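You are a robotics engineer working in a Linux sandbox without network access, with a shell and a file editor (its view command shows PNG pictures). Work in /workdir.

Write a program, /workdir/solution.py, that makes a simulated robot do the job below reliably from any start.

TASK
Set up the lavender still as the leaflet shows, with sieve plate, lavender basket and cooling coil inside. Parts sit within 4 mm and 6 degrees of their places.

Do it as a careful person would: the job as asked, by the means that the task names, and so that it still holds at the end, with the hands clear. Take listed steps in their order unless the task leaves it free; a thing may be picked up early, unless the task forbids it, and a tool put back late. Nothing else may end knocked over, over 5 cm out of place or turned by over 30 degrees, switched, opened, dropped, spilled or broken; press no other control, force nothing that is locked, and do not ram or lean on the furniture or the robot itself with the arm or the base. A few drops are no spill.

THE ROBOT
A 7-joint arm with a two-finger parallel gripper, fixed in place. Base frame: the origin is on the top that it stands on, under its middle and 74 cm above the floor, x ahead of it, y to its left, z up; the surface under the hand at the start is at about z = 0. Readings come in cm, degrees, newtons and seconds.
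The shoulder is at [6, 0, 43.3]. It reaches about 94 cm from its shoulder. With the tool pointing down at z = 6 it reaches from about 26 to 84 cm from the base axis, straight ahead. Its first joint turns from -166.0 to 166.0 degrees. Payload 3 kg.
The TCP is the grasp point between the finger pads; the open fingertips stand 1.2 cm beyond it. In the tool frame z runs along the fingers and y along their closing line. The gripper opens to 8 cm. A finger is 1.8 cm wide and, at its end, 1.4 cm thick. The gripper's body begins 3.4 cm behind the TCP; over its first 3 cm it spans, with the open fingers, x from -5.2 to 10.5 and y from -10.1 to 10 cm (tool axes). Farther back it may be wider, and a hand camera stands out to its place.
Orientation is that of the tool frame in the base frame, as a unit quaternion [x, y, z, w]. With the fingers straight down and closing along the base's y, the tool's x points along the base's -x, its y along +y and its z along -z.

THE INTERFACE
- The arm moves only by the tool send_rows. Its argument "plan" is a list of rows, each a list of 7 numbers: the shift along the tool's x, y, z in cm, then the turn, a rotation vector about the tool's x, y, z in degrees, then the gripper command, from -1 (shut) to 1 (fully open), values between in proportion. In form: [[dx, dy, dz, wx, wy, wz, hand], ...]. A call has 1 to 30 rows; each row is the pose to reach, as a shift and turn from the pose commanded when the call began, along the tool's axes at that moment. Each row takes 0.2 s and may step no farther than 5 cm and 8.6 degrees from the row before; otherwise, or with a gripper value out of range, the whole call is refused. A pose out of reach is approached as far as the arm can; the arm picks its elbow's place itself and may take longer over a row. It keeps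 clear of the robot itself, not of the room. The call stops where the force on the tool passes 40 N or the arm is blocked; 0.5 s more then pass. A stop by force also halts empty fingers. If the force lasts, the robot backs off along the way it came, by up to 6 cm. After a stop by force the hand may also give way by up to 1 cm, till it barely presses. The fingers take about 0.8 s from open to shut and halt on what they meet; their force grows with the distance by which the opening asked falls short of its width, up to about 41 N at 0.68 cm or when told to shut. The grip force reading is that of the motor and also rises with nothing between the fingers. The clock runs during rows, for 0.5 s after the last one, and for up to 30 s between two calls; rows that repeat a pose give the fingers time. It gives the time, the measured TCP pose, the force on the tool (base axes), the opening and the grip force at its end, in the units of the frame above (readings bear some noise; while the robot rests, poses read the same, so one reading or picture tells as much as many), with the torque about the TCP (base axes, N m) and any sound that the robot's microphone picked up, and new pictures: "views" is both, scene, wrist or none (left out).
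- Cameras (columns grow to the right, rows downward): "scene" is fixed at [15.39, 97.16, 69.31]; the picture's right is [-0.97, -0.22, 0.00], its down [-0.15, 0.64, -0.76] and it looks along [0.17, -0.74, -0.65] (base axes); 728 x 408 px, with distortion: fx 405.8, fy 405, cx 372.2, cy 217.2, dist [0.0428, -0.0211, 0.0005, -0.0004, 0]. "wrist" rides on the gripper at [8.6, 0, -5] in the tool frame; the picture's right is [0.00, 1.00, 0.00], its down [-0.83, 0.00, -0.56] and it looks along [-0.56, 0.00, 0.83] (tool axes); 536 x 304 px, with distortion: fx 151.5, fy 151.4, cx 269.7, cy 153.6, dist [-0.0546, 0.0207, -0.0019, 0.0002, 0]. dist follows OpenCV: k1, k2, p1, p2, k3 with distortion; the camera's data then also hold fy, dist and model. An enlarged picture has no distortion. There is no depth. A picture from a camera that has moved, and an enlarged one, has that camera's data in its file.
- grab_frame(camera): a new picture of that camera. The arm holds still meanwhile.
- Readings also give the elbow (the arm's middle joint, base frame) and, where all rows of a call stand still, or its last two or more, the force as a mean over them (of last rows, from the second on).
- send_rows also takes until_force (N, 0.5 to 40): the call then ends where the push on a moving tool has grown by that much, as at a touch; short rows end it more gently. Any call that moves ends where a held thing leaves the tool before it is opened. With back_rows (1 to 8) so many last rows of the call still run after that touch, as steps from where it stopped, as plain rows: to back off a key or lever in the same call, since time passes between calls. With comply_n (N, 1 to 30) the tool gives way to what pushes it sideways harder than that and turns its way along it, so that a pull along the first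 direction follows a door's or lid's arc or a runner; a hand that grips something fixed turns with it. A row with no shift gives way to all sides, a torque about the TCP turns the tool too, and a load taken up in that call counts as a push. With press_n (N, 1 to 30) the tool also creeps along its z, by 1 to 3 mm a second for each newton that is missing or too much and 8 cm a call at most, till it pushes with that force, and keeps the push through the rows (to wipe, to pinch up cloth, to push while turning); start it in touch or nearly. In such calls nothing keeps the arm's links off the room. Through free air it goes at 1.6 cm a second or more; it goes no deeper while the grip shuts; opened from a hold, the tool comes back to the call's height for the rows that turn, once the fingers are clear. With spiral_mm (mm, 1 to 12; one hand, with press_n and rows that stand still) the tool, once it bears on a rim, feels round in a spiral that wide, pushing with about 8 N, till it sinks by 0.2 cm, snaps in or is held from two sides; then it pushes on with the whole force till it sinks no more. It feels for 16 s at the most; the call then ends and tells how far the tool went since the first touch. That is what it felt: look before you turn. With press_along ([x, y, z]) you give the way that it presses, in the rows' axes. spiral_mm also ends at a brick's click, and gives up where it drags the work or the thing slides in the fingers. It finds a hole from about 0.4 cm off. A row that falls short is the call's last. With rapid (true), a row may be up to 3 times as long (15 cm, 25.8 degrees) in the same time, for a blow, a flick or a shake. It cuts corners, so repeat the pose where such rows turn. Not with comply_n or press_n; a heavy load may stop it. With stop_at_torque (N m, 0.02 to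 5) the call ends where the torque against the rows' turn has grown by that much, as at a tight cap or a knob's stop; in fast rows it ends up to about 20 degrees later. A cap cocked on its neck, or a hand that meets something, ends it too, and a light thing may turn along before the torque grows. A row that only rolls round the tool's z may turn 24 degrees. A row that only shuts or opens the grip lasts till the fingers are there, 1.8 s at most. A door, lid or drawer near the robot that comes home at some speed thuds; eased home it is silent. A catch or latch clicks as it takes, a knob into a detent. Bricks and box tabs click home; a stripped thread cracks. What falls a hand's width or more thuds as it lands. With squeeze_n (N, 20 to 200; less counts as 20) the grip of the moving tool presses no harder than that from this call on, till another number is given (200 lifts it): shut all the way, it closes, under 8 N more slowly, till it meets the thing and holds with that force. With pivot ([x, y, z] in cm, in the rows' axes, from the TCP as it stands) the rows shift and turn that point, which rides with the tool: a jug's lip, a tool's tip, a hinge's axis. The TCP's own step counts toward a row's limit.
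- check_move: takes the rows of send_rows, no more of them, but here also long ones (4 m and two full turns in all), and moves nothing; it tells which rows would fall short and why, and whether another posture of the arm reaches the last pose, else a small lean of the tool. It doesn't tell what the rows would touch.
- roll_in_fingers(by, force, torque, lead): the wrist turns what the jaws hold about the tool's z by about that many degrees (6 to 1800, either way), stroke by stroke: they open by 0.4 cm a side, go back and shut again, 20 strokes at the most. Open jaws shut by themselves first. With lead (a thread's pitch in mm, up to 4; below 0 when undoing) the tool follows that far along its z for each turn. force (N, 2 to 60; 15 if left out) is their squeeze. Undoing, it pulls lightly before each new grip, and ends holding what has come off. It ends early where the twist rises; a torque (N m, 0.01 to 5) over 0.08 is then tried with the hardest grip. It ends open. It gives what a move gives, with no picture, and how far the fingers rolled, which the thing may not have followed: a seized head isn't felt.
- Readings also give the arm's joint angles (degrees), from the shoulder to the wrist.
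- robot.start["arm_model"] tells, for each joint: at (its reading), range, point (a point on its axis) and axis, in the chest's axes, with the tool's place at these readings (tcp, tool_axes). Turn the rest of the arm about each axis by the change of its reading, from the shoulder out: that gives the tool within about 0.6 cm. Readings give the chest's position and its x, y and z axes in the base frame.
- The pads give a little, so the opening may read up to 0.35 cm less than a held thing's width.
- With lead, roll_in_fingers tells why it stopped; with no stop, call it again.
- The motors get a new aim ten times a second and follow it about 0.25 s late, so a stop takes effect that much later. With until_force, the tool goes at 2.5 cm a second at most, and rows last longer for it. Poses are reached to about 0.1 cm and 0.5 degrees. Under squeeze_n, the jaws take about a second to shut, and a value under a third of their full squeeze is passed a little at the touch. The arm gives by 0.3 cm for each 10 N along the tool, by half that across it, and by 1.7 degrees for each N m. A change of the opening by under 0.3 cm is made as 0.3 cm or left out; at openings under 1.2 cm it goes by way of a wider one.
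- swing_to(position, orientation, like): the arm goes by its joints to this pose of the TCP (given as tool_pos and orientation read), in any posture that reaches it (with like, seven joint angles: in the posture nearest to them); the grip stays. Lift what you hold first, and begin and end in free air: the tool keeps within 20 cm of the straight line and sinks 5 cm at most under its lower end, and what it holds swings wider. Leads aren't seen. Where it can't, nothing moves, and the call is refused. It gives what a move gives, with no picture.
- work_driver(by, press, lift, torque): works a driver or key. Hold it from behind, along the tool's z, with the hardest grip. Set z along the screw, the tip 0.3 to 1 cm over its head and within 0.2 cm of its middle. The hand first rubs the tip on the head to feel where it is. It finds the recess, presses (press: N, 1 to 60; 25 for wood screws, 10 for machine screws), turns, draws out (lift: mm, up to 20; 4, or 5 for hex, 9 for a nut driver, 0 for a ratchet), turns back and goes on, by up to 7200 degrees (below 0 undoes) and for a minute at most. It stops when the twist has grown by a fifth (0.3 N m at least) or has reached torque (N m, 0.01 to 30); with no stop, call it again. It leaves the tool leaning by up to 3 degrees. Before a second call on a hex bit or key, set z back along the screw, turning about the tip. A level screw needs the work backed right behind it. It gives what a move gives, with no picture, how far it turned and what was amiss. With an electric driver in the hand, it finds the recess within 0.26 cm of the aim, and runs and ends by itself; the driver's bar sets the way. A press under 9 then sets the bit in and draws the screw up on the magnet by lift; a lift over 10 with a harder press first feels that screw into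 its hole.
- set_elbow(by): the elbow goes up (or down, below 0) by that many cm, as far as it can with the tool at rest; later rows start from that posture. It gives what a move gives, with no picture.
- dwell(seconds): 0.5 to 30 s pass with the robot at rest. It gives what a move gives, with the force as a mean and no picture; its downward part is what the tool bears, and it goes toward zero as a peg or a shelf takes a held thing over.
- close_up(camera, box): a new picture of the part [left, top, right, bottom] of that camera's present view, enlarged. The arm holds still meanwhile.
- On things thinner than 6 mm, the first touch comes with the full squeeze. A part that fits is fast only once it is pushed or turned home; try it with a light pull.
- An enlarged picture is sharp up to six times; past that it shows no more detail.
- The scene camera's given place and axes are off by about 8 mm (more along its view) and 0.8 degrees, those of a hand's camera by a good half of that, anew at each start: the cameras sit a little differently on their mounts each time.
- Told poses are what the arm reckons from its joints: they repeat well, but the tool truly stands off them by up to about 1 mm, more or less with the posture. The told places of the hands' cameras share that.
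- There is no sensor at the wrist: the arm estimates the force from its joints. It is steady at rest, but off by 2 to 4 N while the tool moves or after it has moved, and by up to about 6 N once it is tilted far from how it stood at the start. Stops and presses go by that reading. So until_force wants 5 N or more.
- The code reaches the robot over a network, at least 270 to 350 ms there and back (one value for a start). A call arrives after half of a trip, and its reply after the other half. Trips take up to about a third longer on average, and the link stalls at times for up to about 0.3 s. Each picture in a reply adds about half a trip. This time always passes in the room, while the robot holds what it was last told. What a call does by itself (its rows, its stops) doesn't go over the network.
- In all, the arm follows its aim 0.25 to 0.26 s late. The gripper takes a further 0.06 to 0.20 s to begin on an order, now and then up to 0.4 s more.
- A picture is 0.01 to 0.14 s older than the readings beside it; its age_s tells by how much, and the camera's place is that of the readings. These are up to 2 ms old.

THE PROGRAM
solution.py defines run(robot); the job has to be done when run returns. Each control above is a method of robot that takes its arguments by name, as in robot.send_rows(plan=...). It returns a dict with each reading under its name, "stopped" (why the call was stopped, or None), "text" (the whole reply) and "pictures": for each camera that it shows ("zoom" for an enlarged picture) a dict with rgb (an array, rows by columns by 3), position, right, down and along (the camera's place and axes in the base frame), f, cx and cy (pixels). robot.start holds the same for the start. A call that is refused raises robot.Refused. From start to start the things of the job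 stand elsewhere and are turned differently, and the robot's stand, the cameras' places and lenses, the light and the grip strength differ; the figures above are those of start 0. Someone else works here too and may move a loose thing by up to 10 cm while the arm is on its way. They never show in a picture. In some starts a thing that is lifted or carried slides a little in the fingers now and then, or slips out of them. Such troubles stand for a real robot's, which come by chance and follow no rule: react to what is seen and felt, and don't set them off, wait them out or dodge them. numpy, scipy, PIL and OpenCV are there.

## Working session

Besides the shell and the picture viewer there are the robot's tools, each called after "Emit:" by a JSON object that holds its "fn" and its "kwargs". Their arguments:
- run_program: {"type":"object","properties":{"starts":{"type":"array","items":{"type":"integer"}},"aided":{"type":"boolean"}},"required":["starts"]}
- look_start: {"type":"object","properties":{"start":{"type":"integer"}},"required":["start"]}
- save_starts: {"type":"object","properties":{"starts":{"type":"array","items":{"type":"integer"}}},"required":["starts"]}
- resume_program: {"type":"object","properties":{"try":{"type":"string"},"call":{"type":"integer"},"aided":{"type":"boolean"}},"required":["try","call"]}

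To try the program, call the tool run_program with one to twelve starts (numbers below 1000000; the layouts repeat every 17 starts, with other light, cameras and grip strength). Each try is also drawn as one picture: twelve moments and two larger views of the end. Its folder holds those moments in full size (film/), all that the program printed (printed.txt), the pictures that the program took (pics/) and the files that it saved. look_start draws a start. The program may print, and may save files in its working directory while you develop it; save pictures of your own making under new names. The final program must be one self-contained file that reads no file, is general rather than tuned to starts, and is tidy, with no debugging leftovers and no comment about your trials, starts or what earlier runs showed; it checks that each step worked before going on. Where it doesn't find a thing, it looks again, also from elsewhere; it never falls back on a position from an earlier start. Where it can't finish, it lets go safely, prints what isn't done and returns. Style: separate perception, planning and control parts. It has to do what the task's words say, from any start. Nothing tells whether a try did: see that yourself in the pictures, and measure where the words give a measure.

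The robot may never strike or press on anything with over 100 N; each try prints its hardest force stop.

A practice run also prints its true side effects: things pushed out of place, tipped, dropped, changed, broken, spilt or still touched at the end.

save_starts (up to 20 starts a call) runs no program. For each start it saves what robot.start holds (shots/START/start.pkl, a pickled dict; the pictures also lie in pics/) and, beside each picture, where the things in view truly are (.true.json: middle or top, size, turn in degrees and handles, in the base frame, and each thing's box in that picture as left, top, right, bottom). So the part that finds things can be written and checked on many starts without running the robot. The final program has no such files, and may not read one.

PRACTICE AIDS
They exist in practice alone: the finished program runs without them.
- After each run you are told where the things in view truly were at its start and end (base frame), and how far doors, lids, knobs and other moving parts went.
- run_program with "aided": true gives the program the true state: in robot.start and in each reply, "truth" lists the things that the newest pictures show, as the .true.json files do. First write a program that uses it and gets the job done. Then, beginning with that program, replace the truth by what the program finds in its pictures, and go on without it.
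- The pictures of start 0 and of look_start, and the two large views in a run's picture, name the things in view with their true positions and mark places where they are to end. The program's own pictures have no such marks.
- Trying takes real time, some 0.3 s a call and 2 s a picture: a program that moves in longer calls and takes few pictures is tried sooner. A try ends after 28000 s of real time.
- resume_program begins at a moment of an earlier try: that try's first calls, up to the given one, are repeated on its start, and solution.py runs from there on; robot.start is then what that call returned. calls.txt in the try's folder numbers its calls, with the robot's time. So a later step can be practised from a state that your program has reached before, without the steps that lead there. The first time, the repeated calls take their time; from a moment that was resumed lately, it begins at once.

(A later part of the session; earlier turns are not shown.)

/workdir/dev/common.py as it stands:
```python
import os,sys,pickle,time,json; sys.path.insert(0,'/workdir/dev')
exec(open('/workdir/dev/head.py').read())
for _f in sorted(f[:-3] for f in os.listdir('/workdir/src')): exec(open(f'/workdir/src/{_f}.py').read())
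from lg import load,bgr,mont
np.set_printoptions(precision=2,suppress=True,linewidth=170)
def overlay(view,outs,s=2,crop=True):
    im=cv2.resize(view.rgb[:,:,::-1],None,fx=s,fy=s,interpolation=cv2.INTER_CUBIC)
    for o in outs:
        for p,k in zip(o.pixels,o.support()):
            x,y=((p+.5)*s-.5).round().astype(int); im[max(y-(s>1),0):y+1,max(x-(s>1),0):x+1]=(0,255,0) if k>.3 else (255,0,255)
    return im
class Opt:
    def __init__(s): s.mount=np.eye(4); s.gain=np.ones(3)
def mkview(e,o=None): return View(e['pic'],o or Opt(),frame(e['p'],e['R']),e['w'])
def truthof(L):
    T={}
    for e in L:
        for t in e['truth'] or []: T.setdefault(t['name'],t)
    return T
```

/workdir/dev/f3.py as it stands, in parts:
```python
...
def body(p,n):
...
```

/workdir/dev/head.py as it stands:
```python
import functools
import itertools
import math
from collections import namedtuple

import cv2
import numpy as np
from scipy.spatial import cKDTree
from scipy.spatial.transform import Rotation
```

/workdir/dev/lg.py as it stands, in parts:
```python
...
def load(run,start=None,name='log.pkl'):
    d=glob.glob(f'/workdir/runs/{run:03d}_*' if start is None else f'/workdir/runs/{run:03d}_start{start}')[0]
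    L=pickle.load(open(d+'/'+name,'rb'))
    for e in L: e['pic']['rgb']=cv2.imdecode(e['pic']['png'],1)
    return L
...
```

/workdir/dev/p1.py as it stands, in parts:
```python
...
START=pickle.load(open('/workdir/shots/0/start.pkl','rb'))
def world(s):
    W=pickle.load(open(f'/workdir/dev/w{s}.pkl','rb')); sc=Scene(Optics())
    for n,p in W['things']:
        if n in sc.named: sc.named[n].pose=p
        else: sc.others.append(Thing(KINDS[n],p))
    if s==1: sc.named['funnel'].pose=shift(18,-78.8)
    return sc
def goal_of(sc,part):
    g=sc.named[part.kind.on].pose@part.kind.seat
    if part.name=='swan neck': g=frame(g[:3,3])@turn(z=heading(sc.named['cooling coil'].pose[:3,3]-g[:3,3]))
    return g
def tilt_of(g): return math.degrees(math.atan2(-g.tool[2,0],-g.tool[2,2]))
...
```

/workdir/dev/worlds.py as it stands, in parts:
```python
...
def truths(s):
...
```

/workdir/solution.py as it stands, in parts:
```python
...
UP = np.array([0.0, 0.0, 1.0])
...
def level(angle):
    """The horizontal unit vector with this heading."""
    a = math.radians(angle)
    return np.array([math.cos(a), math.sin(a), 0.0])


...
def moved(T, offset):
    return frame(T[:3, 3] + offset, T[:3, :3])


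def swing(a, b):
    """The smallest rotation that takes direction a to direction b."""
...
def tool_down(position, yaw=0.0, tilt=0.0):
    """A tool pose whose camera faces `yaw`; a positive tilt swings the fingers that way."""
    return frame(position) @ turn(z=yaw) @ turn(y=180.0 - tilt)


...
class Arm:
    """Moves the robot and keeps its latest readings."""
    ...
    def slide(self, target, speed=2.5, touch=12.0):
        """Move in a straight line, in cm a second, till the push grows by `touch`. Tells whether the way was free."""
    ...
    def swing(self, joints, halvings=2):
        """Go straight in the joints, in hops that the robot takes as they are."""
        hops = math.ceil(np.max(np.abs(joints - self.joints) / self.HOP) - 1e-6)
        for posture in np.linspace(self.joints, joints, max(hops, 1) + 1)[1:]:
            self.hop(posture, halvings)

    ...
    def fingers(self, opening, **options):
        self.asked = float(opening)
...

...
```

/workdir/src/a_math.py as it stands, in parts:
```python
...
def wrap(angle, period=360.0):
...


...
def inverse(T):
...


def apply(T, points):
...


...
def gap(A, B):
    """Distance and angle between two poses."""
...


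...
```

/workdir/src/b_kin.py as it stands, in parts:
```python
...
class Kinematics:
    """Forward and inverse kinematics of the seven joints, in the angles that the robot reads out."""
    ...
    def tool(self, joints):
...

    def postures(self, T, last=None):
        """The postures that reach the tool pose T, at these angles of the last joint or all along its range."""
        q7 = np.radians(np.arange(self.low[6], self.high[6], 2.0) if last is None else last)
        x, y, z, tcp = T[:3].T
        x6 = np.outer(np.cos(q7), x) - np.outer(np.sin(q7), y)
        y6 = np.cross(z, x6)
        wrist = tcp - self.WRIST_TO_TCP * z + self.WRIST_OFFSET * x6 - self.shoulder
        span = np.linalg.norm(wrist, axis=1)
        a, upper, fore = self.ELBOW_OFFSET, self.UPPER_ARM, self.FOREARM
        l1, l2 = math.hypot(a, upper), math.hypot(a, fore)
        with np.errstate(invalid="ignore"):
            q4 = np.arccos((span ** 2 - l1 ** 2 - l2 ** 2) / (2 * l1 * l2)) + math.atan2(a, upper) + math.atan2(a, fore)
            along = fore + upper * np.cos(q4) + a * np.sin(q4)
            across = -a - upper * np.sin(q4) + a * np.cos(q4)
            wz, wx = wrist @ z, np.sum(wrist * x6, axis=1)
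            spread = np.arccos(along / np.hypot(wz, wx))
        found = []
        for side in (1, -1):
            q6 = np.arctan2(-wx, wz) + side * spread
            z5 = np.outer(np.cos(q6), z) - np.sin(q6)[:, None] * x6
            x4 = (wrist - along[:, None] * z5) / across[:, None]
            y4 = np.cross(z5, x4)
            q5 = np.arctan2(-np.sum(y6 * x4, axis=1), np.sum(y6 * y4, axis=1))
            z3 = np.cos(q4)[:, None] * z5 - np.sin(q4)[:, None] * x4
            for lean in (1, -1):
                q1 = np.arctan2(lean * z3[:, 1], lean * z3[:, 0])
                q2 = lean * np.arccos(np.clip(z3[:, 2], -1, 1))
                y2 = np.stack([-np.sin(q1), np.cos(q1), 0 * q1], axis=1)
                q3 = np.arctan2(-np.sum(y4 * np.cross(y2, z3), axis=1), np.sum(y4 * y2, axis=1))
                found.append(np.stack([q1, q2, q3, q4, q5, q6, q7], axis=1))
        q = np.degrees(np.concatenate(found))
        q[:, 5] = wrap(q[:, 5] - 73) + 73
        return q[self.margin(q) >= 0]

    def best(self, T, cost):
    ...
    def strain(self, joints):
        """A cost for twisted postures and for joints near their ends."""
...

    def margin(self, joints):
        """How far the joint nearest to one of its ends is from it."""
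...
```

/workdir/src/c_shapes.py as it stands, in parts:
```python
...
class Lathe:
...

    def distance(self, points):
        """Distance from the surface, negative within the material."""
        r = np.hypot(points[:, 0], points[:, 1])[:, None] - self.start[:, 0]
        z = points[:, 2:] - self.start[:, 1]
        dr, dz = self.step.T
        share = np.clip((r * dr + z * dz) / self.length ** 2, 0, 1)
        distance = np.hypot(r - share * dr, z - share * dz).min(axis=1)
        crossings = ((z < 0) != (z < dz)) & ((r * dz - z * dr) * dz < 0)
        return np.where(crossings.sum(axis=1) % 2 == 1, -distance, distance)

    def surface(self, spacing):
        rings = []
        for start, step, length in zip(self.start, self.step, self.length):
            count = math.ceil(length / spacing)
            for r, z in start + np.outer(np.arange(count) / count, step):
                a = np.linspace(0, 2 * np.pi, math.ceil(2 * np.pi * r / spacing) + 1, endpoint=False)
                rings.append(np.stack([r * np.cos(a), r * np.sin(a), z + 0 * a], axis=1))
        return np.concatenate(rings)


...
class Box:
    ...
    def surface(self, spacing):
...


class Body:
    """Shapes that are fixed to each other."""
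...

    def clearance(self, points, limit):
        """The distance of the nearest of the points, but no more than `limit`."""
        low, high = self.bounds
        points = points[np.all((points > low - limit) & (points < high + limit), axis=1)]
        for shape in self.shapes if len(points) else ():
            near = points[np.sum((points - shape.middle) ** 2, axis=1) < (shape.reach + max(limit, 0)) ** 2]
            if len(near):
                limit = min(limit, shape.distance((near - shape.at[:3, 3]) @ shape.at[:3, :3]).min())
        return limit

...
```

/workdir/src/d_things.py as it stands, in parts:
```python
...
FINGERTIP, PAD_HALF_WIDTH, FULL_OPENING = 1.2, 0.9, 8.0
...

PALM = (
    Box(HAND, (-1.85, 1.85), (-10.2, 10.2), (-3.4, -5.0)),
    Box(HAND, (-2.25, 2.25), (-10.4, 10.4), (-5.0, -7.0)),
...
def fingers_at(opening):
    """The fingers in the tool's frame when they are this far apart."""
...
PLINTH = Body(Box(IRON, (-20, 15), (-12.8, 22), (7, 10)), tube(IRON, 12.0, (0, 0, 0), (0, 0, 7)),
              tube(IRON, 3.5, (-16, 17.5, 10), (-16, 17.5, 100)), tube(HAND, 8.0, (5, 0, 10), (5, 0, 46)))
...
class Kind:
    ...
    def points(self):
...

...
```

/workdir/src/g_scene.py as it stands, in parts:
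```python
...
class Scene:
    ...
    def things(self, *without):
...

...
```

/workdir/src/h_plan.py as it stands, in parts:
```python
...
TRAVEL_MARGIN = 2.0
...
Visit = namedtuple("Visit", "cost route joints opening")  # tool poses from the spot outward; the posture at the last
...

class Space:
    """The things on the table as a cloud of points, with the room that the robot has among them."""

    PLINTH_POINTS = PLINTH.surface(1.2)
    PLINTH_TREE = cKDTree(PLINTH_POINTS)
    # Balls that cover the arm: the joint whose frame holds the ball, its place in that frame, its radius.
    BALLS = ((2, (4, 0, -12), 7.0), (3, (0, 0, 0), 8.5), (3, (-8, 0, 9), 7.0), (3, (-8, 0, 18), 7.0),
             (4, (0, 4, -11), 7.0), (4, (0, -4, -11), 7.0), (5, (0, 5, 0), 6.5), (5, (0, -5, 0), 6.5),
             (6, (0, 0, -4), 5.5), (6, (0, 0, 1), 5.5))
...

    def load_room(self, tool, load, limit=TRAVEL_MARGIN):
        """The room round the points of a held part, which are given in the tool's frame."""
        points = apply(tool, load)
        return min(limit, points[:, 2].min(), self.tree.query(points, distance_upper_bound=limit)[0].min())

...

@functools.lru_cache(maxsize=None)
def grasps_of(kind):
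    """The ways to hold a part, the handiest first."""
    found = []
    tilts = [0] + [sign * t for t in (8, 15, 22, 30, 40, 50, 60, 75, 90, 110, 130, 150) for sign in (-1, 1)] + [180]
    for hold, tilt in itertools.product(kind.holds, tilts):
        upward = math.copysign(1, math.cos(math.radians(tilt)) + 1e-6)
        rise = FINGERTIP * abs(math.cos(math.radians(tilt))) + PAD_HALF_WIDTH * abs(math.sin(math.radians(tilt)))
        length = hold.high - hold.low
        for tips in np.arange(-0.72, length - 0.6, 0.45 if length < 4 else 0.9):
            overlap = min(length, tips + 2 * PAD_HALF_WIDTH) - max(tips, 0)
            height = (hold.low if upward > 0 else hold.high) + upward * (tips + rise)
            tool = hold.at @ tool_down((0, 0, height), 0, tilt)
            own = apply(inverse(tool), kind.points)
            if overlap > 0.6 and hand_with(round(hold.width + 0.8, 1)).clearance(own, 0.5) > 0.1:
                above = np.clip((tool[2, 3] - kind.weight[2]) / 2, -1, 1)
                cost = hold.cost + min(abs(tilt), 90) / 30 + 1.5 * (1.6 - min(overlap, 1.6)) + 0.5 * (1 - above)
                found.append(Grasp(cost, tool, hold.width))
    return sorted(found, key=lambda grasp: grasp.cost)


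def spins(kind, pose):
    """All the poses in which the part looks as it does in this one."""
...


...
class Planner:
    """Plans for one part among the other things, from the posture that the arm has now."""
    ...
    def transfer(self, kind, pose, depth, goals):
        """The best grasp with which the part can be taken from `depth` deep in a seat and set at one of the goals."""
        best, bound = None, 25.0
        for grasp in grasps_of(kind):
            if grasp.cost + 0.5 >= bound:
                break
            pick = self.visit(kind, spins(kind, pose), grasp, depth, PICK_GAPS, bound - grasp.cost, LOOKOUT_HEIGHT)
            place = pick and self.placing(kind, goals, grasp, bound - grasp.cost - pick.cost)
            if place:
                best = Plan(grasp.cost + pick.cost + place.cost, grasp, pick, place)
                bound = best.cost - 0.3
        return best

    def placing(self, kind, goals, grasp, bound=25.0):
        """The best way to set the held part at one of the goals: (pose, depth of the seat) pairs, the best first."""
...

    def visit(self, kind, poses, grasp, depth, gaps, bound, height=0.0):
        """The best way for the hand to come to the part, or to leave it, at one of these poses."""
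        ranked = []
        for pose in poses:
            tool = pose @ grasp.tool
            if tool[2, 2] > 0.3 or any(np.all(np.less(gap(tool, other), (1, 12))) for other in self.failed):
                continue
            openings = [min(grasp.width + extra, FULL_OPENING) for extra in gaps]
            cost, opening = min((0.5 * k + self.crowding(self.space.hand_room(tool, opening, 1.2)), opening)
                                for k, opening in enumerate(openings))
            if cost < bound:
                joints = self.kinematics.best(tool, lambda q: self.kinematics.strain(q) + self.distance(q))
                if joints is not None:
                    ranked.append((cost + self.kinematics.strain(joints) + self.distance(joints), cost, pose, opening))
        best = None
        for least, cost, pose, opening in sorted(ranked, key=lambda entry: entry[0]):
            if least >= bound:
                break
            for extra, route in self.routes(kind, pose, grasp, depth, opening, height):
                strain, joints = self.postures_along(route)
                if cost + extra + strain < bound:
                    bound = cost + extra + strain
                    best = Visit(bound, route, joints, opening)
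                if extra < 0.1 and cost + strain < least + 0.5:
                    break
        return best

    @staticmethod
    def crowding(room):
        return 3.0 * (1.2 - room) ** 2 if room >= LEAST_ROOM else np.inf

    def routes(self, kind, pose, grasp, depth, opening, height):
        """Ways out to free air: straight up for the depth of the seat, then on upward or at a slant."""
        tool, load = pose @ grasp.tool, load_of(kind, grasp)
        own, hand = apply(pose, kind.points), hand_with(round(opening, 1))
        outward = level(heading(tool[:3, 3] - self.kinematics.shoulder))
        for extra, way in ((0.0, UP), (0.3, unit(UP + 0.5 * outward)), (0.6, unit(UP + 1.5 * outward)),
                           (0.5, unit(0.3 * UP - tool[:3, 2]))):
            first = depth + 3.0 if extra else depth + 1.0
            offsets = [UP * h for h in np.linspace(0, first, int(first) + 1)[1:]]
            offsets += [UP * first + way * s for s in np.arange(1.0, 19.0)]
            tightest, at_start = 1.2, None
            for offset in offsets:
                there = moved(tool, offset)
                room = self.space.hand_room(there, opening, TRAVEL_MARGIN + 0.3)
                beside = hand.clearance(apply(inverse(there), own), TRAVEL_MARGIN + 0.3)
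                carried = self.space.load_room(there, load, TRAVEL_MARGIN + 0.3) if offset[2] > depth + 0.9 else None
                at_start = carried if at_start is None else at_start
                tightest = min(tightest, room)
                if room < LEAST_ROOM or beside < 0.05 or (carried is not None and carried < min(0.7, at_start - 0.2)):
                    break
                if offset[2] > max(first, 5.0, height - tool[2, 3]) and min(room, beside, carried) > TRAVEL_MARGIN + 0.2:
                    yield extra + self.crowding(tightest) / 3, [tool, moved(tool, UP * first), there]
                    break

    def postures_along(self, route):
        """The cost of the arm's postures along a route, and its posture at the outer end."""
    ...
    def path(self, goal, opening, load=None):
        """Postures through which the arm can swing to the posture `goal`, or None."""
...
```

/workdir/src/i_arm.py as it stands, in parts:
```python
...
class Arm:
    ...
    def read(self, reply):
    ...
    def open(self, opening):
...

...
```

```bash
cd /workdir && python3 - <<'E'
p='/workdir/src/b_kin.py'; s=open(p).read()
s=s.replace('''    def postures(self, T, last=None):
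        """The postures that reach the tool pose T, at these angles of the last joint or all along its range."""
        q7 = np.radians(np.arange(self.low[6], self.high[6], 2.0) if last is None else last)
        x, y, z, tcp = T[:3].T
        x6 = np.outer(np.cos(q7), x) - np.outer(np.sin(q7), y)
''','''    def solutions(self, poses, last):
        """Four solutions for each tool pose and angle of the last joint, [poses, 4 * angles, 7]; NaN where none is."""
        x, y, z, tcp = np.repeat(np.asarray(poses)[:, :3], len(last), axis=0).transpose(2, 0, 1)
        q7 = np.radians(np.tile(last, len(poses)))
        x6 = np.cos(q7)[:, None] * x - np.sin(q7)[:, None] * y
''')
s=s.replace("wz, wx = wrist @ z, np.sum(wrist * x6, axis=1)","wz, wx = np.sum(wrist * z, axis=1), np.sum(wrist * x6, axis=1)")
s=s.replace("z5 = np.outer(np.cos(q6), z) - np.sin(q6)[:, None] * x6","z5 = np.cos(q6)[:, None] * z - np.sin(q6)[:, None] * x6")
s=s.replace('''                found.append(np.stack([q1, q2, q3, q4, q5, q6, q7], axis=1))
        q = np.degrees(np.concatenate(found))
        q[:, 5] = wrap(q[:, 5] - 73) + 73
        return q[self.margin(q) >= 0]
''','''                found.append(np.stack([q1, q2, q3, q4, q5, q6, q7], axis=1).reshape(len(poses), -1, 7))
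        q = np.degrees(np.concatenate(found, axis=1))
        q[..., 5] = wrap(q[..., 5] - 73) + 73
        return q

    def postures(self, T, last=None):
        """The postures that reach the tool pose T, at these angles of the last joint or all along its range."""
        q = self.solutions([T], np.arange(self.low[6], self.high[6], 2.0) if last is None else last)[0]
        return q[self.margin(q) >= 0]

    def least_costs(self, poses, cost):
        """For each pose, roughly the least `cost(postures)`; infinite where it is out of reach."""
        q = self.solutions(poses, np.arange(self.low[6], self.high[6], 4.0))
        with np.errstate(invalid="ignore"):
            untwist = q[..., 2] * np.clip(1.3 - np.abs(q[..., 1]) / 12, 0, 1)
            q[..., 0], q[..., 2] = wrap(q[..., 0] + untwist), q[..., 2] - untwist
            return np.where(self.margin(q) >= 0, cost(q), np.inf).min(axis=1)
''')
open(p,'w').write(s)

p='/workdir/src/c_shapes.py'; s=open(p).read()
a=s.index('    def clearance(self, points, limit):'); b=s.index('    def surface(self, spacing):\n        if spacing not in')
s=s[:a]+'''    def distance(self, points):
        return functools.reduce(np.minimum, (s.distance(apply(inverse(s.at), points)) for s in self.shapes))

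'''+s[b:]
s=s.rstrip('\n')+'''


class Field:
    """A body's distances, tabled on a grid that reaches `beyond` it."""

    def __init__(self, body, cell, beyond=3.0):
        self.low, self.cell = (body.bounds[0] - beyond)[:, None].astype(np.float32), cell
        x, y, z = (np.arange(low - beyond, high + beyond + cell, cell) for low, high in zip(*body.bounds))
        self.values = np.array([body.distance(np.stack(np.meshgrid([a], y, z, indexing="ij"), axis=-1).reshape(-1, 3))
                                for a in x], np.float32).ravel()
        self.last = np.array([[len(x) - 1], [len(y) - 1], [len(z) - 1]], np.float32)
        self.strides = np.array([len(y) * len(z), len(z), 1], np.float32)

    def nearest(self, columns):
        """The least distance of the points, which are the columns of an array."""
        cells = np.minimum(np.maximum(np.rint((columns - self.low) / self.cell), 0), self.last)
        return float(self.values.take((self.strides @ cells).astype(np.int32)).min(initial=np.inf))
'''
open(p,'w').write(s)

p='/workdir/src/d_things.py'; s=open(p).read()
s=s.replace("PALM = (\n","PALM = Body(\n")
s=s.replace('''@functools.lru_cache(maxsize=None)
def hand_with(opening):
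    return Body(*fingers_at(opening).shapes, *PALM)


''','')
open(p,'w').write(s)

p='/workdir/src/h_plan.py'; s=open(p).read()
a=s.index('class Space:'); b=s.index('    def load_room(')
s=s[:a]+'''class Hand:
    """Tells how far the hand is from points, which are the columns of an array."""

    PALM, FINGER = Field(PALM, 0.2), Field(Body(*fingers_at(0.0).shapes[:3]), 0.08)
    CORNERS = np.concatenate([fingers_at(FULL_OPENING).corners, *[s.corners[::len(s.corners) // 8] @ s.at[:3, :3].T
                                                                 + s.at[:3, 3] for s in globals()["PALM"].shapes]])

    @classmethod
    def distance(cls, tool, opening, columns):
        back = inverse(tool).astype(np.float32)
        own = back[:3, :3] @ columns + back[:3, 3:]
        palm = cls.PALM.nearest(own)
        own[1] = np.abs(own[1]) - opening / 2
        return min(palm, cls.FINGER.nearest(own))


def columns_of(points):
    return np.ascontiguousarray(points.T, np.float32)


class Space:
    """The things on the table as clouds of points, with the room that the robot has among them."""

    PLINTH_POINTS = PLINTH.surface(1.2)
    PLINTH_COLUMNS = columns_of(PLINTH_POINTS[PLINTH_POINTS[:, 2] < 60])
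    # Balls that cover the arm: the joint whose frame holds the ball, its place in that frame, its radius.
    BALLS = ((2, (4, 0, -12), 7.0), (3, (0, 0, 0), 8.5), (3, (-8, 0, 9), 7.0), (3, (-8, 0, 18), 7.0),
             (4, (0, 4, -11), 7.0), (4, (0, -4, -11), 7.0), (5, (0, 5, 0), 6.5), (5, (0, -5, 0), 6.5),
             (6, (0, 0, -4), 5.5), (6, (0, 0, 1), 5.5))

    def __init__(self, kinematics, things):
        self.kinematics = kinematics
        clouds = [apply(thing.pose, thing.kind.points) for thing in things]
        self.clouds = [columns_of(cloud) for cloud in clouds]
        self.lows = np.array([cloud.min(axis=0) for cloud in clouds]).reshape(-1, 3)
        self.highs = np.array([cloud.max(axis=0) for cloud in clouds]).reshape(-1, 3)
        self.tree = cKDTree(np.concatenate(clouds + [self.PLINTH_POINTS]))

    def hand_room(self, tool, opening, limit=TRAVEL_MARGIN):
        """The room round the hand; the fingertips may come close to the table, and the robot shuns its plinth."""
        corners = apply(tool, HAND_CORNERS)
        low, high = corners.min(axis=0) - limit, corners.max(axis=0) + limit
        if low[2] + limit < 0.08:
            return 0.0
        room = min(limit, np.min(corners[:, 2] + np.where(HAND_CORNERS[:, 2] > -1, 0.9, -0.3)))
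        for k in np.flatnonzero(np.all((self.lows < high) & (self.highs > low), axis=1)):
            room = min(room, hand_distance(tool, opening, self.clouds[k]))
            if room < 0:
                return room
        if low[0] < 16 and low[1] < 23 and high[1] > -14:
            room = min(room, hand_distance(tool, FULL_OPENING, self.PLINTH_COLUMNS) - 0.6)
        return room

'''+s[b:]
a=s.index('class Hand:'); b=s.index('def columns_of(')
s=s[:a]+'''PALM_FIELD, FINGER_FIELD = Field(PALM, 0.2), Field(Body(*fingers_at(0.0).shapes[:3]), 0.08)
HAND_CORNERS = np.concatenate([fingers_at(FULL_OPENING).corners, PALM.corners])


def hand_distance(tool, opening, columns):
    """How far the hand is from the nearest of the points, which are the columns of an array."""
    back = inverse(tool).astype(np.float32)
    own = back[:3, :3] @ columns + back[:3, 3:]
    palm = PALM_FIELD.nearest(own)
    own[1] = np.abs(own[1]) - opening / 2
    return min(palm, FINGER_FIELD.nearest(own))


'''+s[b:]
s=s.replace('''            own = apply(inverse(tool), kind.points)
            if overlap > 0.6 and hand_with(round(hold.width + 0.8, 1)).clearance(own, 0.5) > 0.1:''','''            if overlap > 0.6 and hand_distance(tool, hold.width + 0.8, columns_of(kind.points)) > 0.1:''')
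a=s.index('    def visit(self'); b=s.index('    @staticmethod\n    def crowding')
s=s[:a]+'''    def visit(self, kind, poses, grasp, depth, gaps, bound, height=0.0):
        """The best way for the hand to come to the part, or to leave it, at one of these poses."""
        tools = np.array(poses) @ grasp.tool
        efforts = self.kinematics.least_costs(tools, lambda q: self.kinematics.strain(q) + self.distance(q))
        openings = [min(grasp.width + extra, FULL_OPENING) for extra in gaps]
        queue = [(effort, k, None, None) for k, effort in enumerate(efforts) if tools[k, 2, 2] < 0.3
                 and not any(np.all(np.less(gap(tools[k], other), (1, 12))) for other in self.failed)]
        heapq.heapify(queue)
        best, tries = None, 0
        while queue and queue[0][0] < bound - 0.2 and tries < (3 if best else 9):
            _, k, cost, opening = heapq.heappop(queue)
            if cost is None:
                cost, opening = min((0.5 * n + self.crowding(self.space.hand_room(tools[k], opening, 1.2)), opening)
                                    for n, opening in enumerate(openings))
                heapq.heappush(queue, (efforts[k] + cost, k, cost, opening))
                continue
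            tries += 1
            for extra, route in self.routes(kind, poses[k], grasp, depth, opening, height):
                effort, joints = self.postures_along(route)
                if cost + extra + effort < bound:
                    bound = cost + extra + effort
                    best = Visit(bound, route, joints, opening)
                if effort < efforts[k] + 0.7:
                    break
        return best

'''+s[b:]
s=s.replace("own, hand = apply(pose, kind.points), hand_with(round(opening, 1))","own = columns_of(apply(pose, kind.points))")
s=s.replace("beside = hand.clearance(apply(inverse(there), own), TRAVEL_MARGIN + 0.3)","beside = hand_distance(there, opening, own)")
s=s.replace('''        best, bound = None, 25.0
        for grasp in grasps_of(kind):
            if grasp.cost + 0.5 >= bound:
                break
''','''        best, bound, patience = None, 25.0, np.inf
        for grasp in grasps_of(kind):
            patience -= 1
            if grasp.cost + 1.0 >= bound or patience < 0:
                break
''')
s=s.replace('''                bound = best.cost - 0.3
''','''                bound, patience = best.cost - 0.4, 4 * (pick.cost + place.cost) ** 1.5
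''')
open(p,'w').write(s)
p='/workdir/dev/head.py'; s=open(p).read()
s=s.replace("import functools\n","import functools\nimport heapq\n"); open(p,'w').write(s)
E
cd dev; export OMP_NUM_THREADS=1; time python3 -c "from common import *"; python3 -m cProfile -o /tmp/prof p1.py 0;  python3 -c "
import pstats; pstats.Stats('/tmp/prof').sort_stats('cumtime').print_stats(18)" | tail -20 | cut -c1-130; tail -5 /tmp/d3.out | cut -c1-420
```

```text
0 61s spirit burner NOPLAN | ring c4.4(0.5 2.5) t0 p11 1+0s | boiler c2.9(0.8 1.4) t-22 p11 5+0s | plate c5.4(0.4 3.2) t-30 p11 3+0s | column c1.9(0.5 0.7) t-22 p11 6+0s | basket c4.2(0.5 2.2) t-22 p11 4+0s | dome c1.6(0.6 0.2) t-22 p11 0+0s | flask c6.2(0.7 5.0) t8 p22 2+0s | funnel c6.2(1.5 3.4) t8 p23 5+0s | ring c6.8(1.7 3.4) t-8 p11 4+0s | cooler c3.8(1.2 1.3) t-40 p11 16+0s | cooling coil NOPLAN | neck c7.2(1.7 4.7) t-22 p22 5+0s | thermo c3.7(1.4 1.0) t15 p22 1+0s
    391/1    0.029    0.000   63.421   63.421 {built-in method builtins.exec}
        1    0.008    0.008   63.421   63.421 p1.py:1(<module>)
       14    0.018    0.001   57.019    4.073 <string>:122(transfer)
     1229    0.162    0.000   56.062    0.046 <string>:144(visit)
     2256    0.598    0.000   33.489    0.015 <string>:198(postures_along)
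      419    0.007    0.000   32.718    0.078 <string>:136(placing)
     3657    0.105    0.000   20.506    0.006 <string>:84(best)
     8670   16.689    0.002   19.358    0.002 <string>:70(arm_room)
     6450    0.821    0.000   14.319    0.002 <string>:209(cost)
    12871    5.306    0.000   14.095    0.001 <string>:37(solutions)
     3259    0.309    0.000   13.042    0.004 <string>:174(routes)
    11642    0.196    0.000   11.268    0.001 <string>:71(postures)
   701260    9.463    0.000    9.463    0.000 {method 'reduce' of 'numpy.ufunc' objects}
    48628    0.831    0.000    7.319    0.000 <string>:50(hand_room)
    20572    6.581    0.000    7.239    0.000 <string>:65(load_room)
     1229    0.137    0.000    6.283    0.005 <string>:76(least_costs)
    81090    0.949    0.000    6.059    0.000 <string>:19(hand_distance)


11 31s  [] 14 [(0.56, 'short colu'), (0.61, 'tall coole')] stand(29,8|-91) s0.75 e0.3; s board(43,-25|-107) s0.67 e0.5; leaflet(59,44|-88) s0.66 e0.5; l phial(67,8|0) s0.60 e0.6; l phial(68,3|0) s0.60 e0.6; l phial(65,-4|0) s0.58 e6.6; r plant(64,-26|0) s0.54 e0.3; r plant(63,-46|0) s0.43 e20.2
12 30s  [] 14 [(0.6, 'short colu'), (0.63, 'blue flask')] stand(28,25|-91) s0.75 e0.1; s board(38,-7|-90) s0.79 e99.0; leaflet(59,52|-93) s0.67 e0.2; l phial(67,23|-0) s0.58 e0.2; l phial(65,11|0) s0.57 e0.2; r plant(63,-31|0) s0.53 e1.4; l phial(68,17|-0) s0.56 e0.2; r plant(63,-11|0) s0.43 e0.8
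13 43s  [] 14 [(0.45, 'tall coole'), (0.5, 'short colu')] stand(27,-12|-136) s0.79 e0.1; s board(12,-43|-135) s0.61 e0.2; leaflet(74,-9|-137) s0.62 e0.2; l phial(53,-41|0) s0.55 e0.1; l phial(43,-48|0) s0.53 e0.0; l phial(50,-46|-0) s0.51 e0.1; r plant(27,-63|0) s0.44 e0.5
14 34s  [] 14 [(0.5, 'short colu'), (0.54, 'large ring')] stand(27,19|-92) s0.74 e0.2; s board(39,-12|-90) s0.66 e99.0; leaflet(58,59|-90) s0.65 e99.0; l phial(65,6|0) s0.62 e0.4; l phial(67,18|0) s0.54 e12.5; l phial(67,13|0) s0.53 e7.5; r plant(63,-36|-0) s0.44 e20.3; r plant(64,-16|0) s0.43 e0.3
16 26s  [] 14 [(0.53, 'short colu'), (0.54, 'blue flask')] stand(28,-15|51) s0.80 e0.2; s board(12,-42|-135) s0.70 e0.2; leaflet(74,-9|-137) s0.56 e0.2; l phial(53,-42|-0) s0.52 e11.9; l phial(49,-46|0) s0.49 e7.0; l phial(43,-49|-0) s0.47 e0.3; r plant(26,-63|0) s0.46 e0.8
real	0m2.541s
user	0m2.121s
sys	0m0.412s
```

```bash
cd /workdir/dev && export OMP_NUM_THREADS=1 && cat > t.py <<'E'
from p1 import *
K=Kinematics(START); sc=world(int(sys.argv[1])); q=np.array(START['joint angles'],float)
for part in sc.parts:
    if part.name==sys.argv[2]: break
    part.pose=goal_of(sc,part)
k=part.kind; P=Planner(K,sc.things(part),q); g=goal_of(sc,part)
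print(part.pose,g)
for gr in grasps_of(k)[:100]:
    t0=time.time()
    r=[max(P.space.hand_room(p@gr.tool,gr.width+1,1.2) for p in spins(k,x)) for x in (part.pose,g)]
    if r[0]<.1: continue
    e=[K.least_costs(np.array(spins(k,x))@gr.tool,K.strain).min() for x in (part.pose,g)]
    a=P.visit(k,spins(k,part.pose),gr,0,PICK_GAPS,25,LOOKOUT_HEIGHT); b=P.placing(k,[(g,k.depth)],gr)
    print('%.1f w%.1f t%.0f z%.2f'%(gr.cost,gr.width,tilt_of(gr),gr.tool[2,3]),np.round(r,2),np.round(e,2),a and round(a.cost,1),b and (round(b.cost,1),b.joints.round()),'%.1fs'%(time.time()-t0))
E
python3 t.py 0 "cooling coil"; python3 t.py 0 "tall cooler" | head -24
```

```text
[[ 0.22 -0.07  0.97 44.99]
 [ 0.97  0.02 -0.22 -9.05]
 [-0.    1.    0.07  1.73]
 [ 0.    0.    0.    1.  ]] [[ 0.01  1.   -0.   27.95]
 [-1.    0.01 -0.   -1.  ]
 [-0.    0.    1.   10.68]
 [ 0.    0.    0.    1.  ]]
3.1 w2.1 t-110 z13.01 [ 1.2 -0. ] [0.56 0.  ] 3.7 None 0.2s
3.8 w2.1 t-110 z13.46 [ 1.2 -0.1] [0.56 0.  ] 3.8 None 0.2s
[[  1.    -0.     0.    19.58]
 [  0.     1.    -0.   -31.33]
 [ -0.     0.     1.     0.  ]
 [  0.     0.     0.     1.  ]] [[ 0.01  1.   -0.   27.95]
 [-1.    0.01 -0.   -1.  ]
 [-0.    0.    1.   12.18]
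 [ 0.    0.    0.    1.  ]]
0.0 w5.7 t0 z6.88 [1.2 1.2] [0.  3.8] 0.7 (np.float64(14.9), array([ -72.,  -17.,   59.,  159., -153.,  -33.,   -8.])) 0.3s
0.0 w5.7 t0 z7.78 [1.2 1.2] [0.   4.74] 0.7 (np.float64(14.6), array([ -73.,  -17.,   60.,  159., -152.,  -33.,   -9.])) 0.3s
0.0 w5.7 t0 z8.68 [1.2 1.2] [0.   5.88] 0.8 (np.float64(17.8), array([ -58.,  -14.,   48.,  158., -161.,  -33.,   -7.])) 0.3s
0.0 w5.7 t0 z9.58 [1.2 1.2] [0.   6.75] 0.9 None 0.3s
0.3 w5.7 t-8 z7.89 [1.2 1.2] [0.   2.12] 0.4 (np.float64(9.3), array([ -52.,  -16.,   32.,  164., -148.,  -28.,  -80.])) 0.3s
0.3 w5.7 t-8 z8.79 [1.2 1.2] [0.   2.46] 0.4 (np.float64(10.5), array([ -55.,  -16.,   35.,  162., -148.,  -30.,  -79.])) 0.3s
0.3 w5.7 t-8 z9.69 [1.2 1.2] [0.   2.93] 0.4 (np.float64(11.6), array([ 48., -19., -34., 162., 148., -31.,  71.])) 0.3s
0.3 w5.7 t8 z6.99 [1.2 1.2] [0.   1.88] 1.4 (np.float64(10.8), array([ 52., -13., -36., 162., 148., -31., -76.])) 0.4s
0.3 w5.7 t8 z7.89 [1.2 1.2] [0.   2.12] 1.2 (np.float64(9.9), array([ 49., -14., -34., 163., 148., -29., -86.])) 0.4s
0.3 w5.7 t8 z8.79 [1.2 1.2] [0.   2.46] 1.3 (np.float64(10.7), array([ 50., -16., -36., 162., 147., -30., -97.])) 0.4s
0.3 w5.7 t8 z9.69 [1.2 1.2] [0.   2.93] 1.4 (np.float64(12.1), array([ 48., -17., -34., 161., 149., -32., -99.])) 0.4s
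0.5 w5.7 t-15 z7.97 [1.2 1.2] [0.   2.19] 0.3 (np.float64(9.2), array([ -32.,   -9.,    3.,  163., -147.,  -30., -118.])) 0.3s
0.5 w5.7 t-15 z8.87 [1.2 1.2] [0.  2.5] 0.3 (np.float64(9.0), array([ -31.,  -11.,    4.,  163., -147.,  -29., -107.])) 0.2s
0.5 w5.7 t-15 z9.77 [1.2 1.2] [0.   2.92] 0.3 (np.float64(9.0), array([ -34.,  -13.,    9.,  162., -146.,  -29.,  -95.])) 0.3s
0.5 w5.7 t15 z7.97 [1.2 1.2] [0.   2.19] 0.9 (np.float64(9.1), array([ -32.,   -9.,    4.,  163., -147.,  -30.,   62.])) 0.3s
0.5 w5.7 t15 z8.87 [1.2 1.2] [0.  2.5] 0.9 (np.float64(9.4), array([ 28., -11.,  -6., 163., 147., -30., -69.])) 0.3s
0.5 w5.7 t15 z9.77 [1.2 1.2] [0.   2.89] 0.9 (np.float64(10.3), array([ -34.,  -10.,    8.,  160., -147.,  -31.,   76.])) 0.3s
```

```bash
cd /workdir/dev && export OMP_NUM_THREADS=1 && python3 - <<'E'
from worlds import *
print([t for t in truths(2) if t['name']=='lavender plant'])
L=load(9,2); print([e['tag'] for e in L])
E
ls ../runs/009_start2/pics | head -50; grep -n -i "plant\|116" ../runs/006_*/calls.txt | head
```

```text
[{'name': 'lavender plant', 'centre': [63.7, -15.5, 15.9], 'size': [17.5, 18.3, 31.8], 'yaw': -90.0, 'tilt': 0, 'foot_top_z': [0.0, 31.8]}, {'name': 'lavender plant', 'centre': [63.1, -34.9, 15.9], 'size': [15.9, 17.4, 31.8], 'yaw': -90.0, 'tilt': 0, 'foot_top_z': [0.0, 31.8]}]
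['start', 'start', 'wide', 'wide', 'wide', 'swan', 'swan', 'cooling coil', 'tall cooler', 'tall cooler', 'plant', 'phial', 'plant', 'leaflet', 'phial', 'base', 'base', 'base']
000_scene.json
000_scene.png
000_wrist.json
000_wrist.png
005_wrist.json
005_wrist.png
008_wrist.json
008_wrist.png
012_wrist.json
012_wrist.png
016_zoom.json
016_zoom.png
021_zoom.json
021_zoom.png
024_zoom.json
024_zoom.png
028_zoom.json
028_zoom.png
033_zoom.json
033_zoom.png
037_zoom.json
037_zoom.png
038_zoom.json
038_zoom.png
043_zoom.json
043_zoom.png
047_zoom.json
047_zoom.png
048_zoom.json
048_zoom.png
053_zoom.json
053_zoom.png
055_zoom.json
055_zoom.png
056_zoom.json
056_zoom.png
116:116 248.5 s dwell
```

View /workdir/start0/pics/000_scene.png

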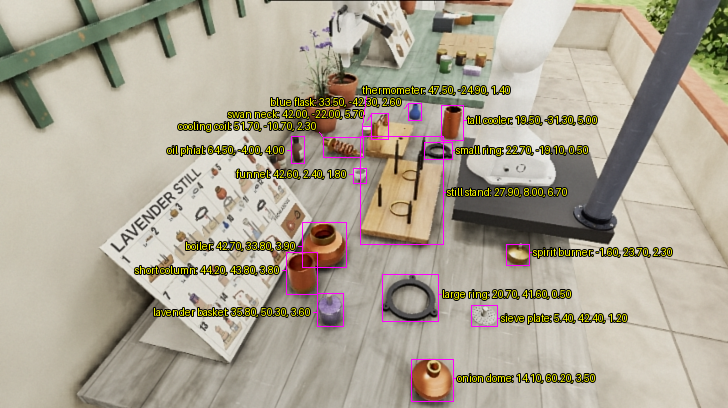

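```bash
cd /workdir && cat > build.sh <<'E'
#!/bin/bash
# build.sh [extra dev file]  -> solution.py
cd /workdir; { cat dev/head.py; for f in src/*.py $1; do cat $f; echo; echo; done; } | python3 -c "
import sys,re; s=sys.stdin.read(); s=re.sub(r'\n{4,}','\n\n\n',s).rstrip('\n')+'\n'; open('solution.py','w').write(s)"
python3 -m py_compile solution.py && wc -l solution.py
E
chmod +x build.sh; cat > dev/e8.py <<'E'
def run(robot):
    arm=Arm(robot); K=arm.kinematics
    arm.slide(moved(arm.tool,UP*(42-arm.tool[2,3])),15,None)
    arm.fingers(0.0)
    c=np.array([63.7,-15.5,0])
    for yaw in (0,-45):
        d=level(yaw)
        arm.swing(K.best(tool_down(c-d*16+UP*42,yaw,55),K.strain))
        for z in (34,30,26,22,18,14):
            T=tool_down(c-d*16+UP*z,yaw,55)
            if z==14: T=tool_down(c-d*16+UP*z,yaw,35)
            arm.slide(T,8,None)
            ok=arm.slide(moved(T,d*13),2.5,6)
            tip=apply(arm.tool,[0,0,1.2])
            print(yaw,z,ok,'tip dist %.1f z %.1f'%(np.hypot(*(tip-c)[:2]),tip[2]),arm.force.round(1))
            arm.slide(T,8,None)
        arm.slide(tool_down(c-d*16+UP*42,yaw,55),8,None)
E
./build.sh dev/e8.py
```

```text
1483 solution.py
```

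Emit:
{"fn": "run_program", "kwargs": {"starts": [2], "aided": true}}

```text
start 2: the program ran to its end; ended at 136 s after 45 calls; force stops 0; side effects: none; picture: runs/013_start2/film.png
truly, at the start (base frame, cm): still stand middle [26.4, 23.7, 6.7], turned -92.0 degrees; spirit burner middle [2.9, 28.0, 2.3], turned 158.0 degrees; large ring middle [30.8, 52.9, 0.5], turned 106.0 degrees; boiler middle [50.2, 20.5, 3.9], turned -116.0 degrees; sieve plate middle [17.7, 63.4, 1.2], turned -79.0 degrees; short column middle [35.5, 65.7, 3.8], turned -37.0 degrees; lavender basket middle [43.2, 40.6, 3.6], turned 58.0 degrees; onion dome middle [6.1, 63.5, 3.5], turned -104.0 degrees; funnel middle [29.8, -18.2, 1.4], turned 114.0 degrees; small ring middle [19.9, -2.7, 0.5], turned -90.0 degrees; tall cooler middle [33.0, -28.8, 5.0], turned 170.0 degrees; cooling coil middle [44.7, 5.8, 2.3], turned -47.0 degrees; swan neck middle [42.0, -12.0, 5.7], turned -90.0 degrees; parts board middle [38.5, -12.0, 2.9], turned -90.0 degrees; lavender plant middle [63.7, -15.5, 15.9], turned -90.0 degrees; oil phial middle [64.5, 6.0, 4.0], turned -70.0 degrees
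truly, at the end (base frame, cm): still stand middle [26.4, 23.7, 6.7], turned -92.0 degrees; spirit burner middle [2.9, 28.0, 2.3], turned 158.0 degrees; large ring middle [30.8, 52.9, 0.5], turned 106.0 degrees; boiler middle [50.2, 20.5, 3.9], turned -116.0 degrees; sieve plate middle [17.7, 63.4, 1.2], turned -79.0 degrees; short column middle [35.5, 65.7, 3.8], turned -37.0 degrees; lavender basket middle [43.2, 40.6, 3.6], turned 58.0 degrees; onion dome middle [6.1, 63.5, 3.5], turned -104.0 degrees; funnel middle [29.8, -18.2, 1.4], turned 114.0 degrees; tall cooler middle [33.0, -28.8, 5.0], turned 170.0 degrees; cooling coil middle [44.7, 5.8, 2.3], turned -47.0 degrees; swan neck middle [42.0, -12.0, 5.7], turned -90.0 degrees; lavender plant middle [62.3, -13.8, 15.9], turned -85.0 degrees; oil phial middle [64.5, 6.0, 4.0], turned -70.0 degrees; parts board middle [38.5, -12.0, 2.9], turned -90.0 degrees; oil phial middle [67.5, 12.5, 4.0], turned -104.0 degrees
0 34 True tip dist 2.0 z 33.3 [-0.3  3.  -2.7]
0 30 False tip dist 5.5 z 29.3 [-0.3  1.5 -2.9]
0 26 False tip dist 6.4 z 25.5 [-2.6  1.9 -0.8]
0 22 False tip dist 8.9 z 21.3 [-2.2  1.5 -0.9]
0 18 False tip dist 7.7 z 17.4 [-1.8  3.5 -2.2]
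0 14 False tip dist 8.9 z 12.9 [-0.5  0.6 -3.3]
-45 34 True tip dist 2.1 z 33.3 [ 0.6  1.6 -2.9]
-45 30 True tip dist 2.0 z 29.3 [ 0.6 -0.7 -2.9]
-45 26 True tip dist 2.0 z 25.3 [ 0.5  0.2 -2.2]
-45 22 False tip dist 2.1 z 21.2 [ 1.6  1.7 -3.1]
-45 18 False tip dist 3.2 z 17.4 [1.  1.  0.6]
-45 14 False tip dist 5.6 z 13.0 [-1.5  0.1 -3.7]
```

```bash
cd /workdir && cat runs/013_start2/printed.txt
```

```text
0 34 True tip dist 2.0 z 33.3 [-0.3  3.  -2.7]
0 30 False tip dist 5.5 z 29.3 [-0.3  1.5 -2.9]
0 26 False tip dist 6.4 z 25.5 [-2.6  1.9 -0.8]
0 22 False tip dist 8.9 z 21.3 [-2.2  1.5 -0.9]
0 18 False tip dist 7.7 z 17.4 [-1.8  3.5 -2.2]
0 14 False tip dist 8.9 z 12.9 [-0.5  0.6 -3.3]
-45 34 True tip dist 2.1 z 33.3 [ 0.6  1.6 -2.9]
-45 30 True tip dist 2.0 z 29.3 [ 0.6 -0.7 -2.9]
-45 26 True tip dist 2.0 z 25.3 [ 0.5  0.2 -2.2]
-45 22 False tip dist 2.1 z 21.2 [ 1.6  1.7 -3.1]
-45 18 False tip dist 3.2 z 17.4 [1.  1.  0.6]
-45 14 False tip dist 5.6 z 13.0 [-1.5  0.1 -3.7]
```

```bash
cd /workdir
python3 - <<'E'
import pickle,numpy as np
s=pickle.load(open('/workdir/shots/3/start.pkl','rb'))
print(s['tool_pos'],s['orientation'],s['joint angles']); p=s['pictures']['wrist']; print({k:v for k,v in p.items() if k!='rgb'})
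import sys; sys.path.insert(0,'/workdir/dev')
L=pickle.load(open('/workdir/runs/011_start3/log.pkl','rb'))
for e in L[:4]: print({k:v for k,v in e['pic'].items() if k!='png'}); 
for e in L[::2]:
    R=np.array([e['pic'][k] for k in('right','down','along')]).T
    print((e['R'].T@(np.array(e['pic']['position'])-e['p'])).round(3),(e['R'].T@R)[:,2].round(4))
E
sed -n '/^class Planner/,$p' src/h_plan.py | sed -n '/def routes/,/def path/p'
```

```text
[48.82, 6.73, 34.36] [0.004, 1.0, 0.0, -0.002] [7.0, -12.3, 1.9, 146.5, 0.7, 46.0, 8.8]
{'position': array([40.24,  6.92, 39.53]), 'right': array([6.4e-03, 1.0e+00, 1.0e-04]), 'down': array([ 0.8289, -0.0053,  0.5593]), 'along': array([ 0.5593, -0.0036, -0.829 ]), 'f': 151.5, 'cx': 269.7, 'cy': 153.6, 'fy': 151.4, 'dist': array([-0.0546,  0.0207, -0.0019,  0.0002,  0.    ]), 'model': 'radial', 'age_s': 0.09}
{'position': array([ 2.67, 38.41, 49.58]), 'right': array([-0.9964, -0.0853, -0.0016]), 'down': array([-0.0824,  0.9573,  0.2769]), 'along': array([-0.0221,  0.276 , -0.9609]), 'f': 293.0, 'cx': 271.6, 'cy': 307.4, 'age_s': 0.082}
{'position': array([ 2.67, 38.41, 49.58]), 'right': array([-0.9964, -0.0851, -0.0016]), 'down': array([-0.0822,  0.9573,  0.277 ]), 'along': array([-0.022 ,  0.2761, -0.9608]), 'f': 291.6, 'cx': 271.5, 'cy': 127.1, 'age_s': 0.102}
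{'position': array([28.02, 31.51, 49.56]), 'right': array([-0.8179,  0.5753,  0.0009]), 'down': array([0.5529, 0.7855, 0.2778]), 'along': array([ 0.1591,  0.2277, -0.9606]), 'f': 293.0, 'cx': 271.6, 'cy': 307.4, 'age_s': 0.09}
{'position': array([27.99, 31.53, 49.57]), 'right': array([-8.185e-01,  5.746e-01,  6.000e-04]), 'down': array([0.5521, 0.7861, 0.2779]), 'along': array([ 0.1592,  0.2278, -0.9606]), 'f': 291.6, 'cx': 271.5, 'cy': 127.1, 'age_s': 0.09}
[ 8.527 -0.076 -5.211] [-0.5614  0.0015  0.8275]
[ 8.555  0.12  -5.184] [-0.5605  0.0022  0.8281]
[ 8.606  0.134 -5.152] [-0.5622 -0.001   0.827 ]
[ 8.715  0.199 -5.142] [-0.5617 -0.0011  0.8274]
[ 8.777  0.149 -5.128] [-0.5625 -0.0021  0.8268]
[ 8.786 -0.049 -5.102] [-0.5636  0.0015  0.8261]
    def routes(self, kind, pose, grasp, depth, opening, height):
        """Ways out to free air: straight up for the depth of the seat, then on upward or at a slant."""
        tool, load = pose @ grasp.tool, load_of(kind, grasp)
        own = columns_of(apply(pose, kind.points))
        outward = level(heading(tool[:3, 3] - self.kinematics.shoulder))
        for extra, way in ((0.0, UP), (0.3, unit(UP + 0.5 * outward)), (0.6, unit(UP + 1.5 * outward)),
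                           (0.5, unit(0.3 * UP - tool[:3, 2]))):
            first = depth + 3.0 if extra else depth + 1.0
            offsets = [UP * h for h in np.linspace(0, first, int(first) + 1)[1:]]
            offsets += [UP * first + way * s for s in np.arange(1.0, 19.0)]
            tightest, at_start = 1.2, None
            for offset in offsets:
                there = moved(tool, offset)
                room = self.space.hand_room(there, opening, TRAVEL_MARGIN + 0.3)
                beside = hand_distance(there, opening, own)
                carried = self.space.load_room(there, load, TRAVEL_MARGIN + 0.3) if offset[2] > depth + 0.9 else None
                at_start = carried if at_start is None else at_start
                tightest = min(tightest, room)
                if room < LEAST_ROOM or beside < 0.05 or (carried is not None and carried < min(0.7, at_start - 0.2)):
                    break
                if offset[2] > max(first, 5.0, height - tool[2, 3]) and min(room, beside, carried) > TRAVEL_MARGIN + 0.2:
                    yield extra + self.crowding(tightest) / 3, [tool, moved(tool, UP * first), there]
                    break

    def postures_along(self, route):
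        """The cost of the arm's postures along a route, and its posture at the outer end."""
        kinematics = self.kinematics
        inner, outer = kinematics.postures(route[0]), kinematics.postures(route[-1])
        if not len(outer):
            return np.inf, None
        change = np.abs(inner[:, None] - outer).max(axis=2)
        hard = kinematics.strain(inner)[:, None] + np.maximum(change - 30, 0) / 10
        blocked = self.space.arm_room(inner) < 1.0
        ahead = np.where(blocked[:, None], np.inf, hard).min(axis=0)

        def cost(joints):
            nearest = np.abs(joints[:, None, 3:] - outer[:, 3:]).max(axis=2) + 0.1 * np.abs(joints[:, None, 2] - outer[:, 2])
            own = kinematics.strain(joints) + np.where(self.space.arm_room(joints) < TRAVEL_MARGIN, np.inf, 0)
            return np.maximum(own, ahead[nearest.argmin(axis=1)]) + 0.2 * own + self.distance(joints)

        joints = kinematics.best(route[-1], cost)
        return cost(joints[None])[0], joints

    def path(self, goal, opening, load=None):
```

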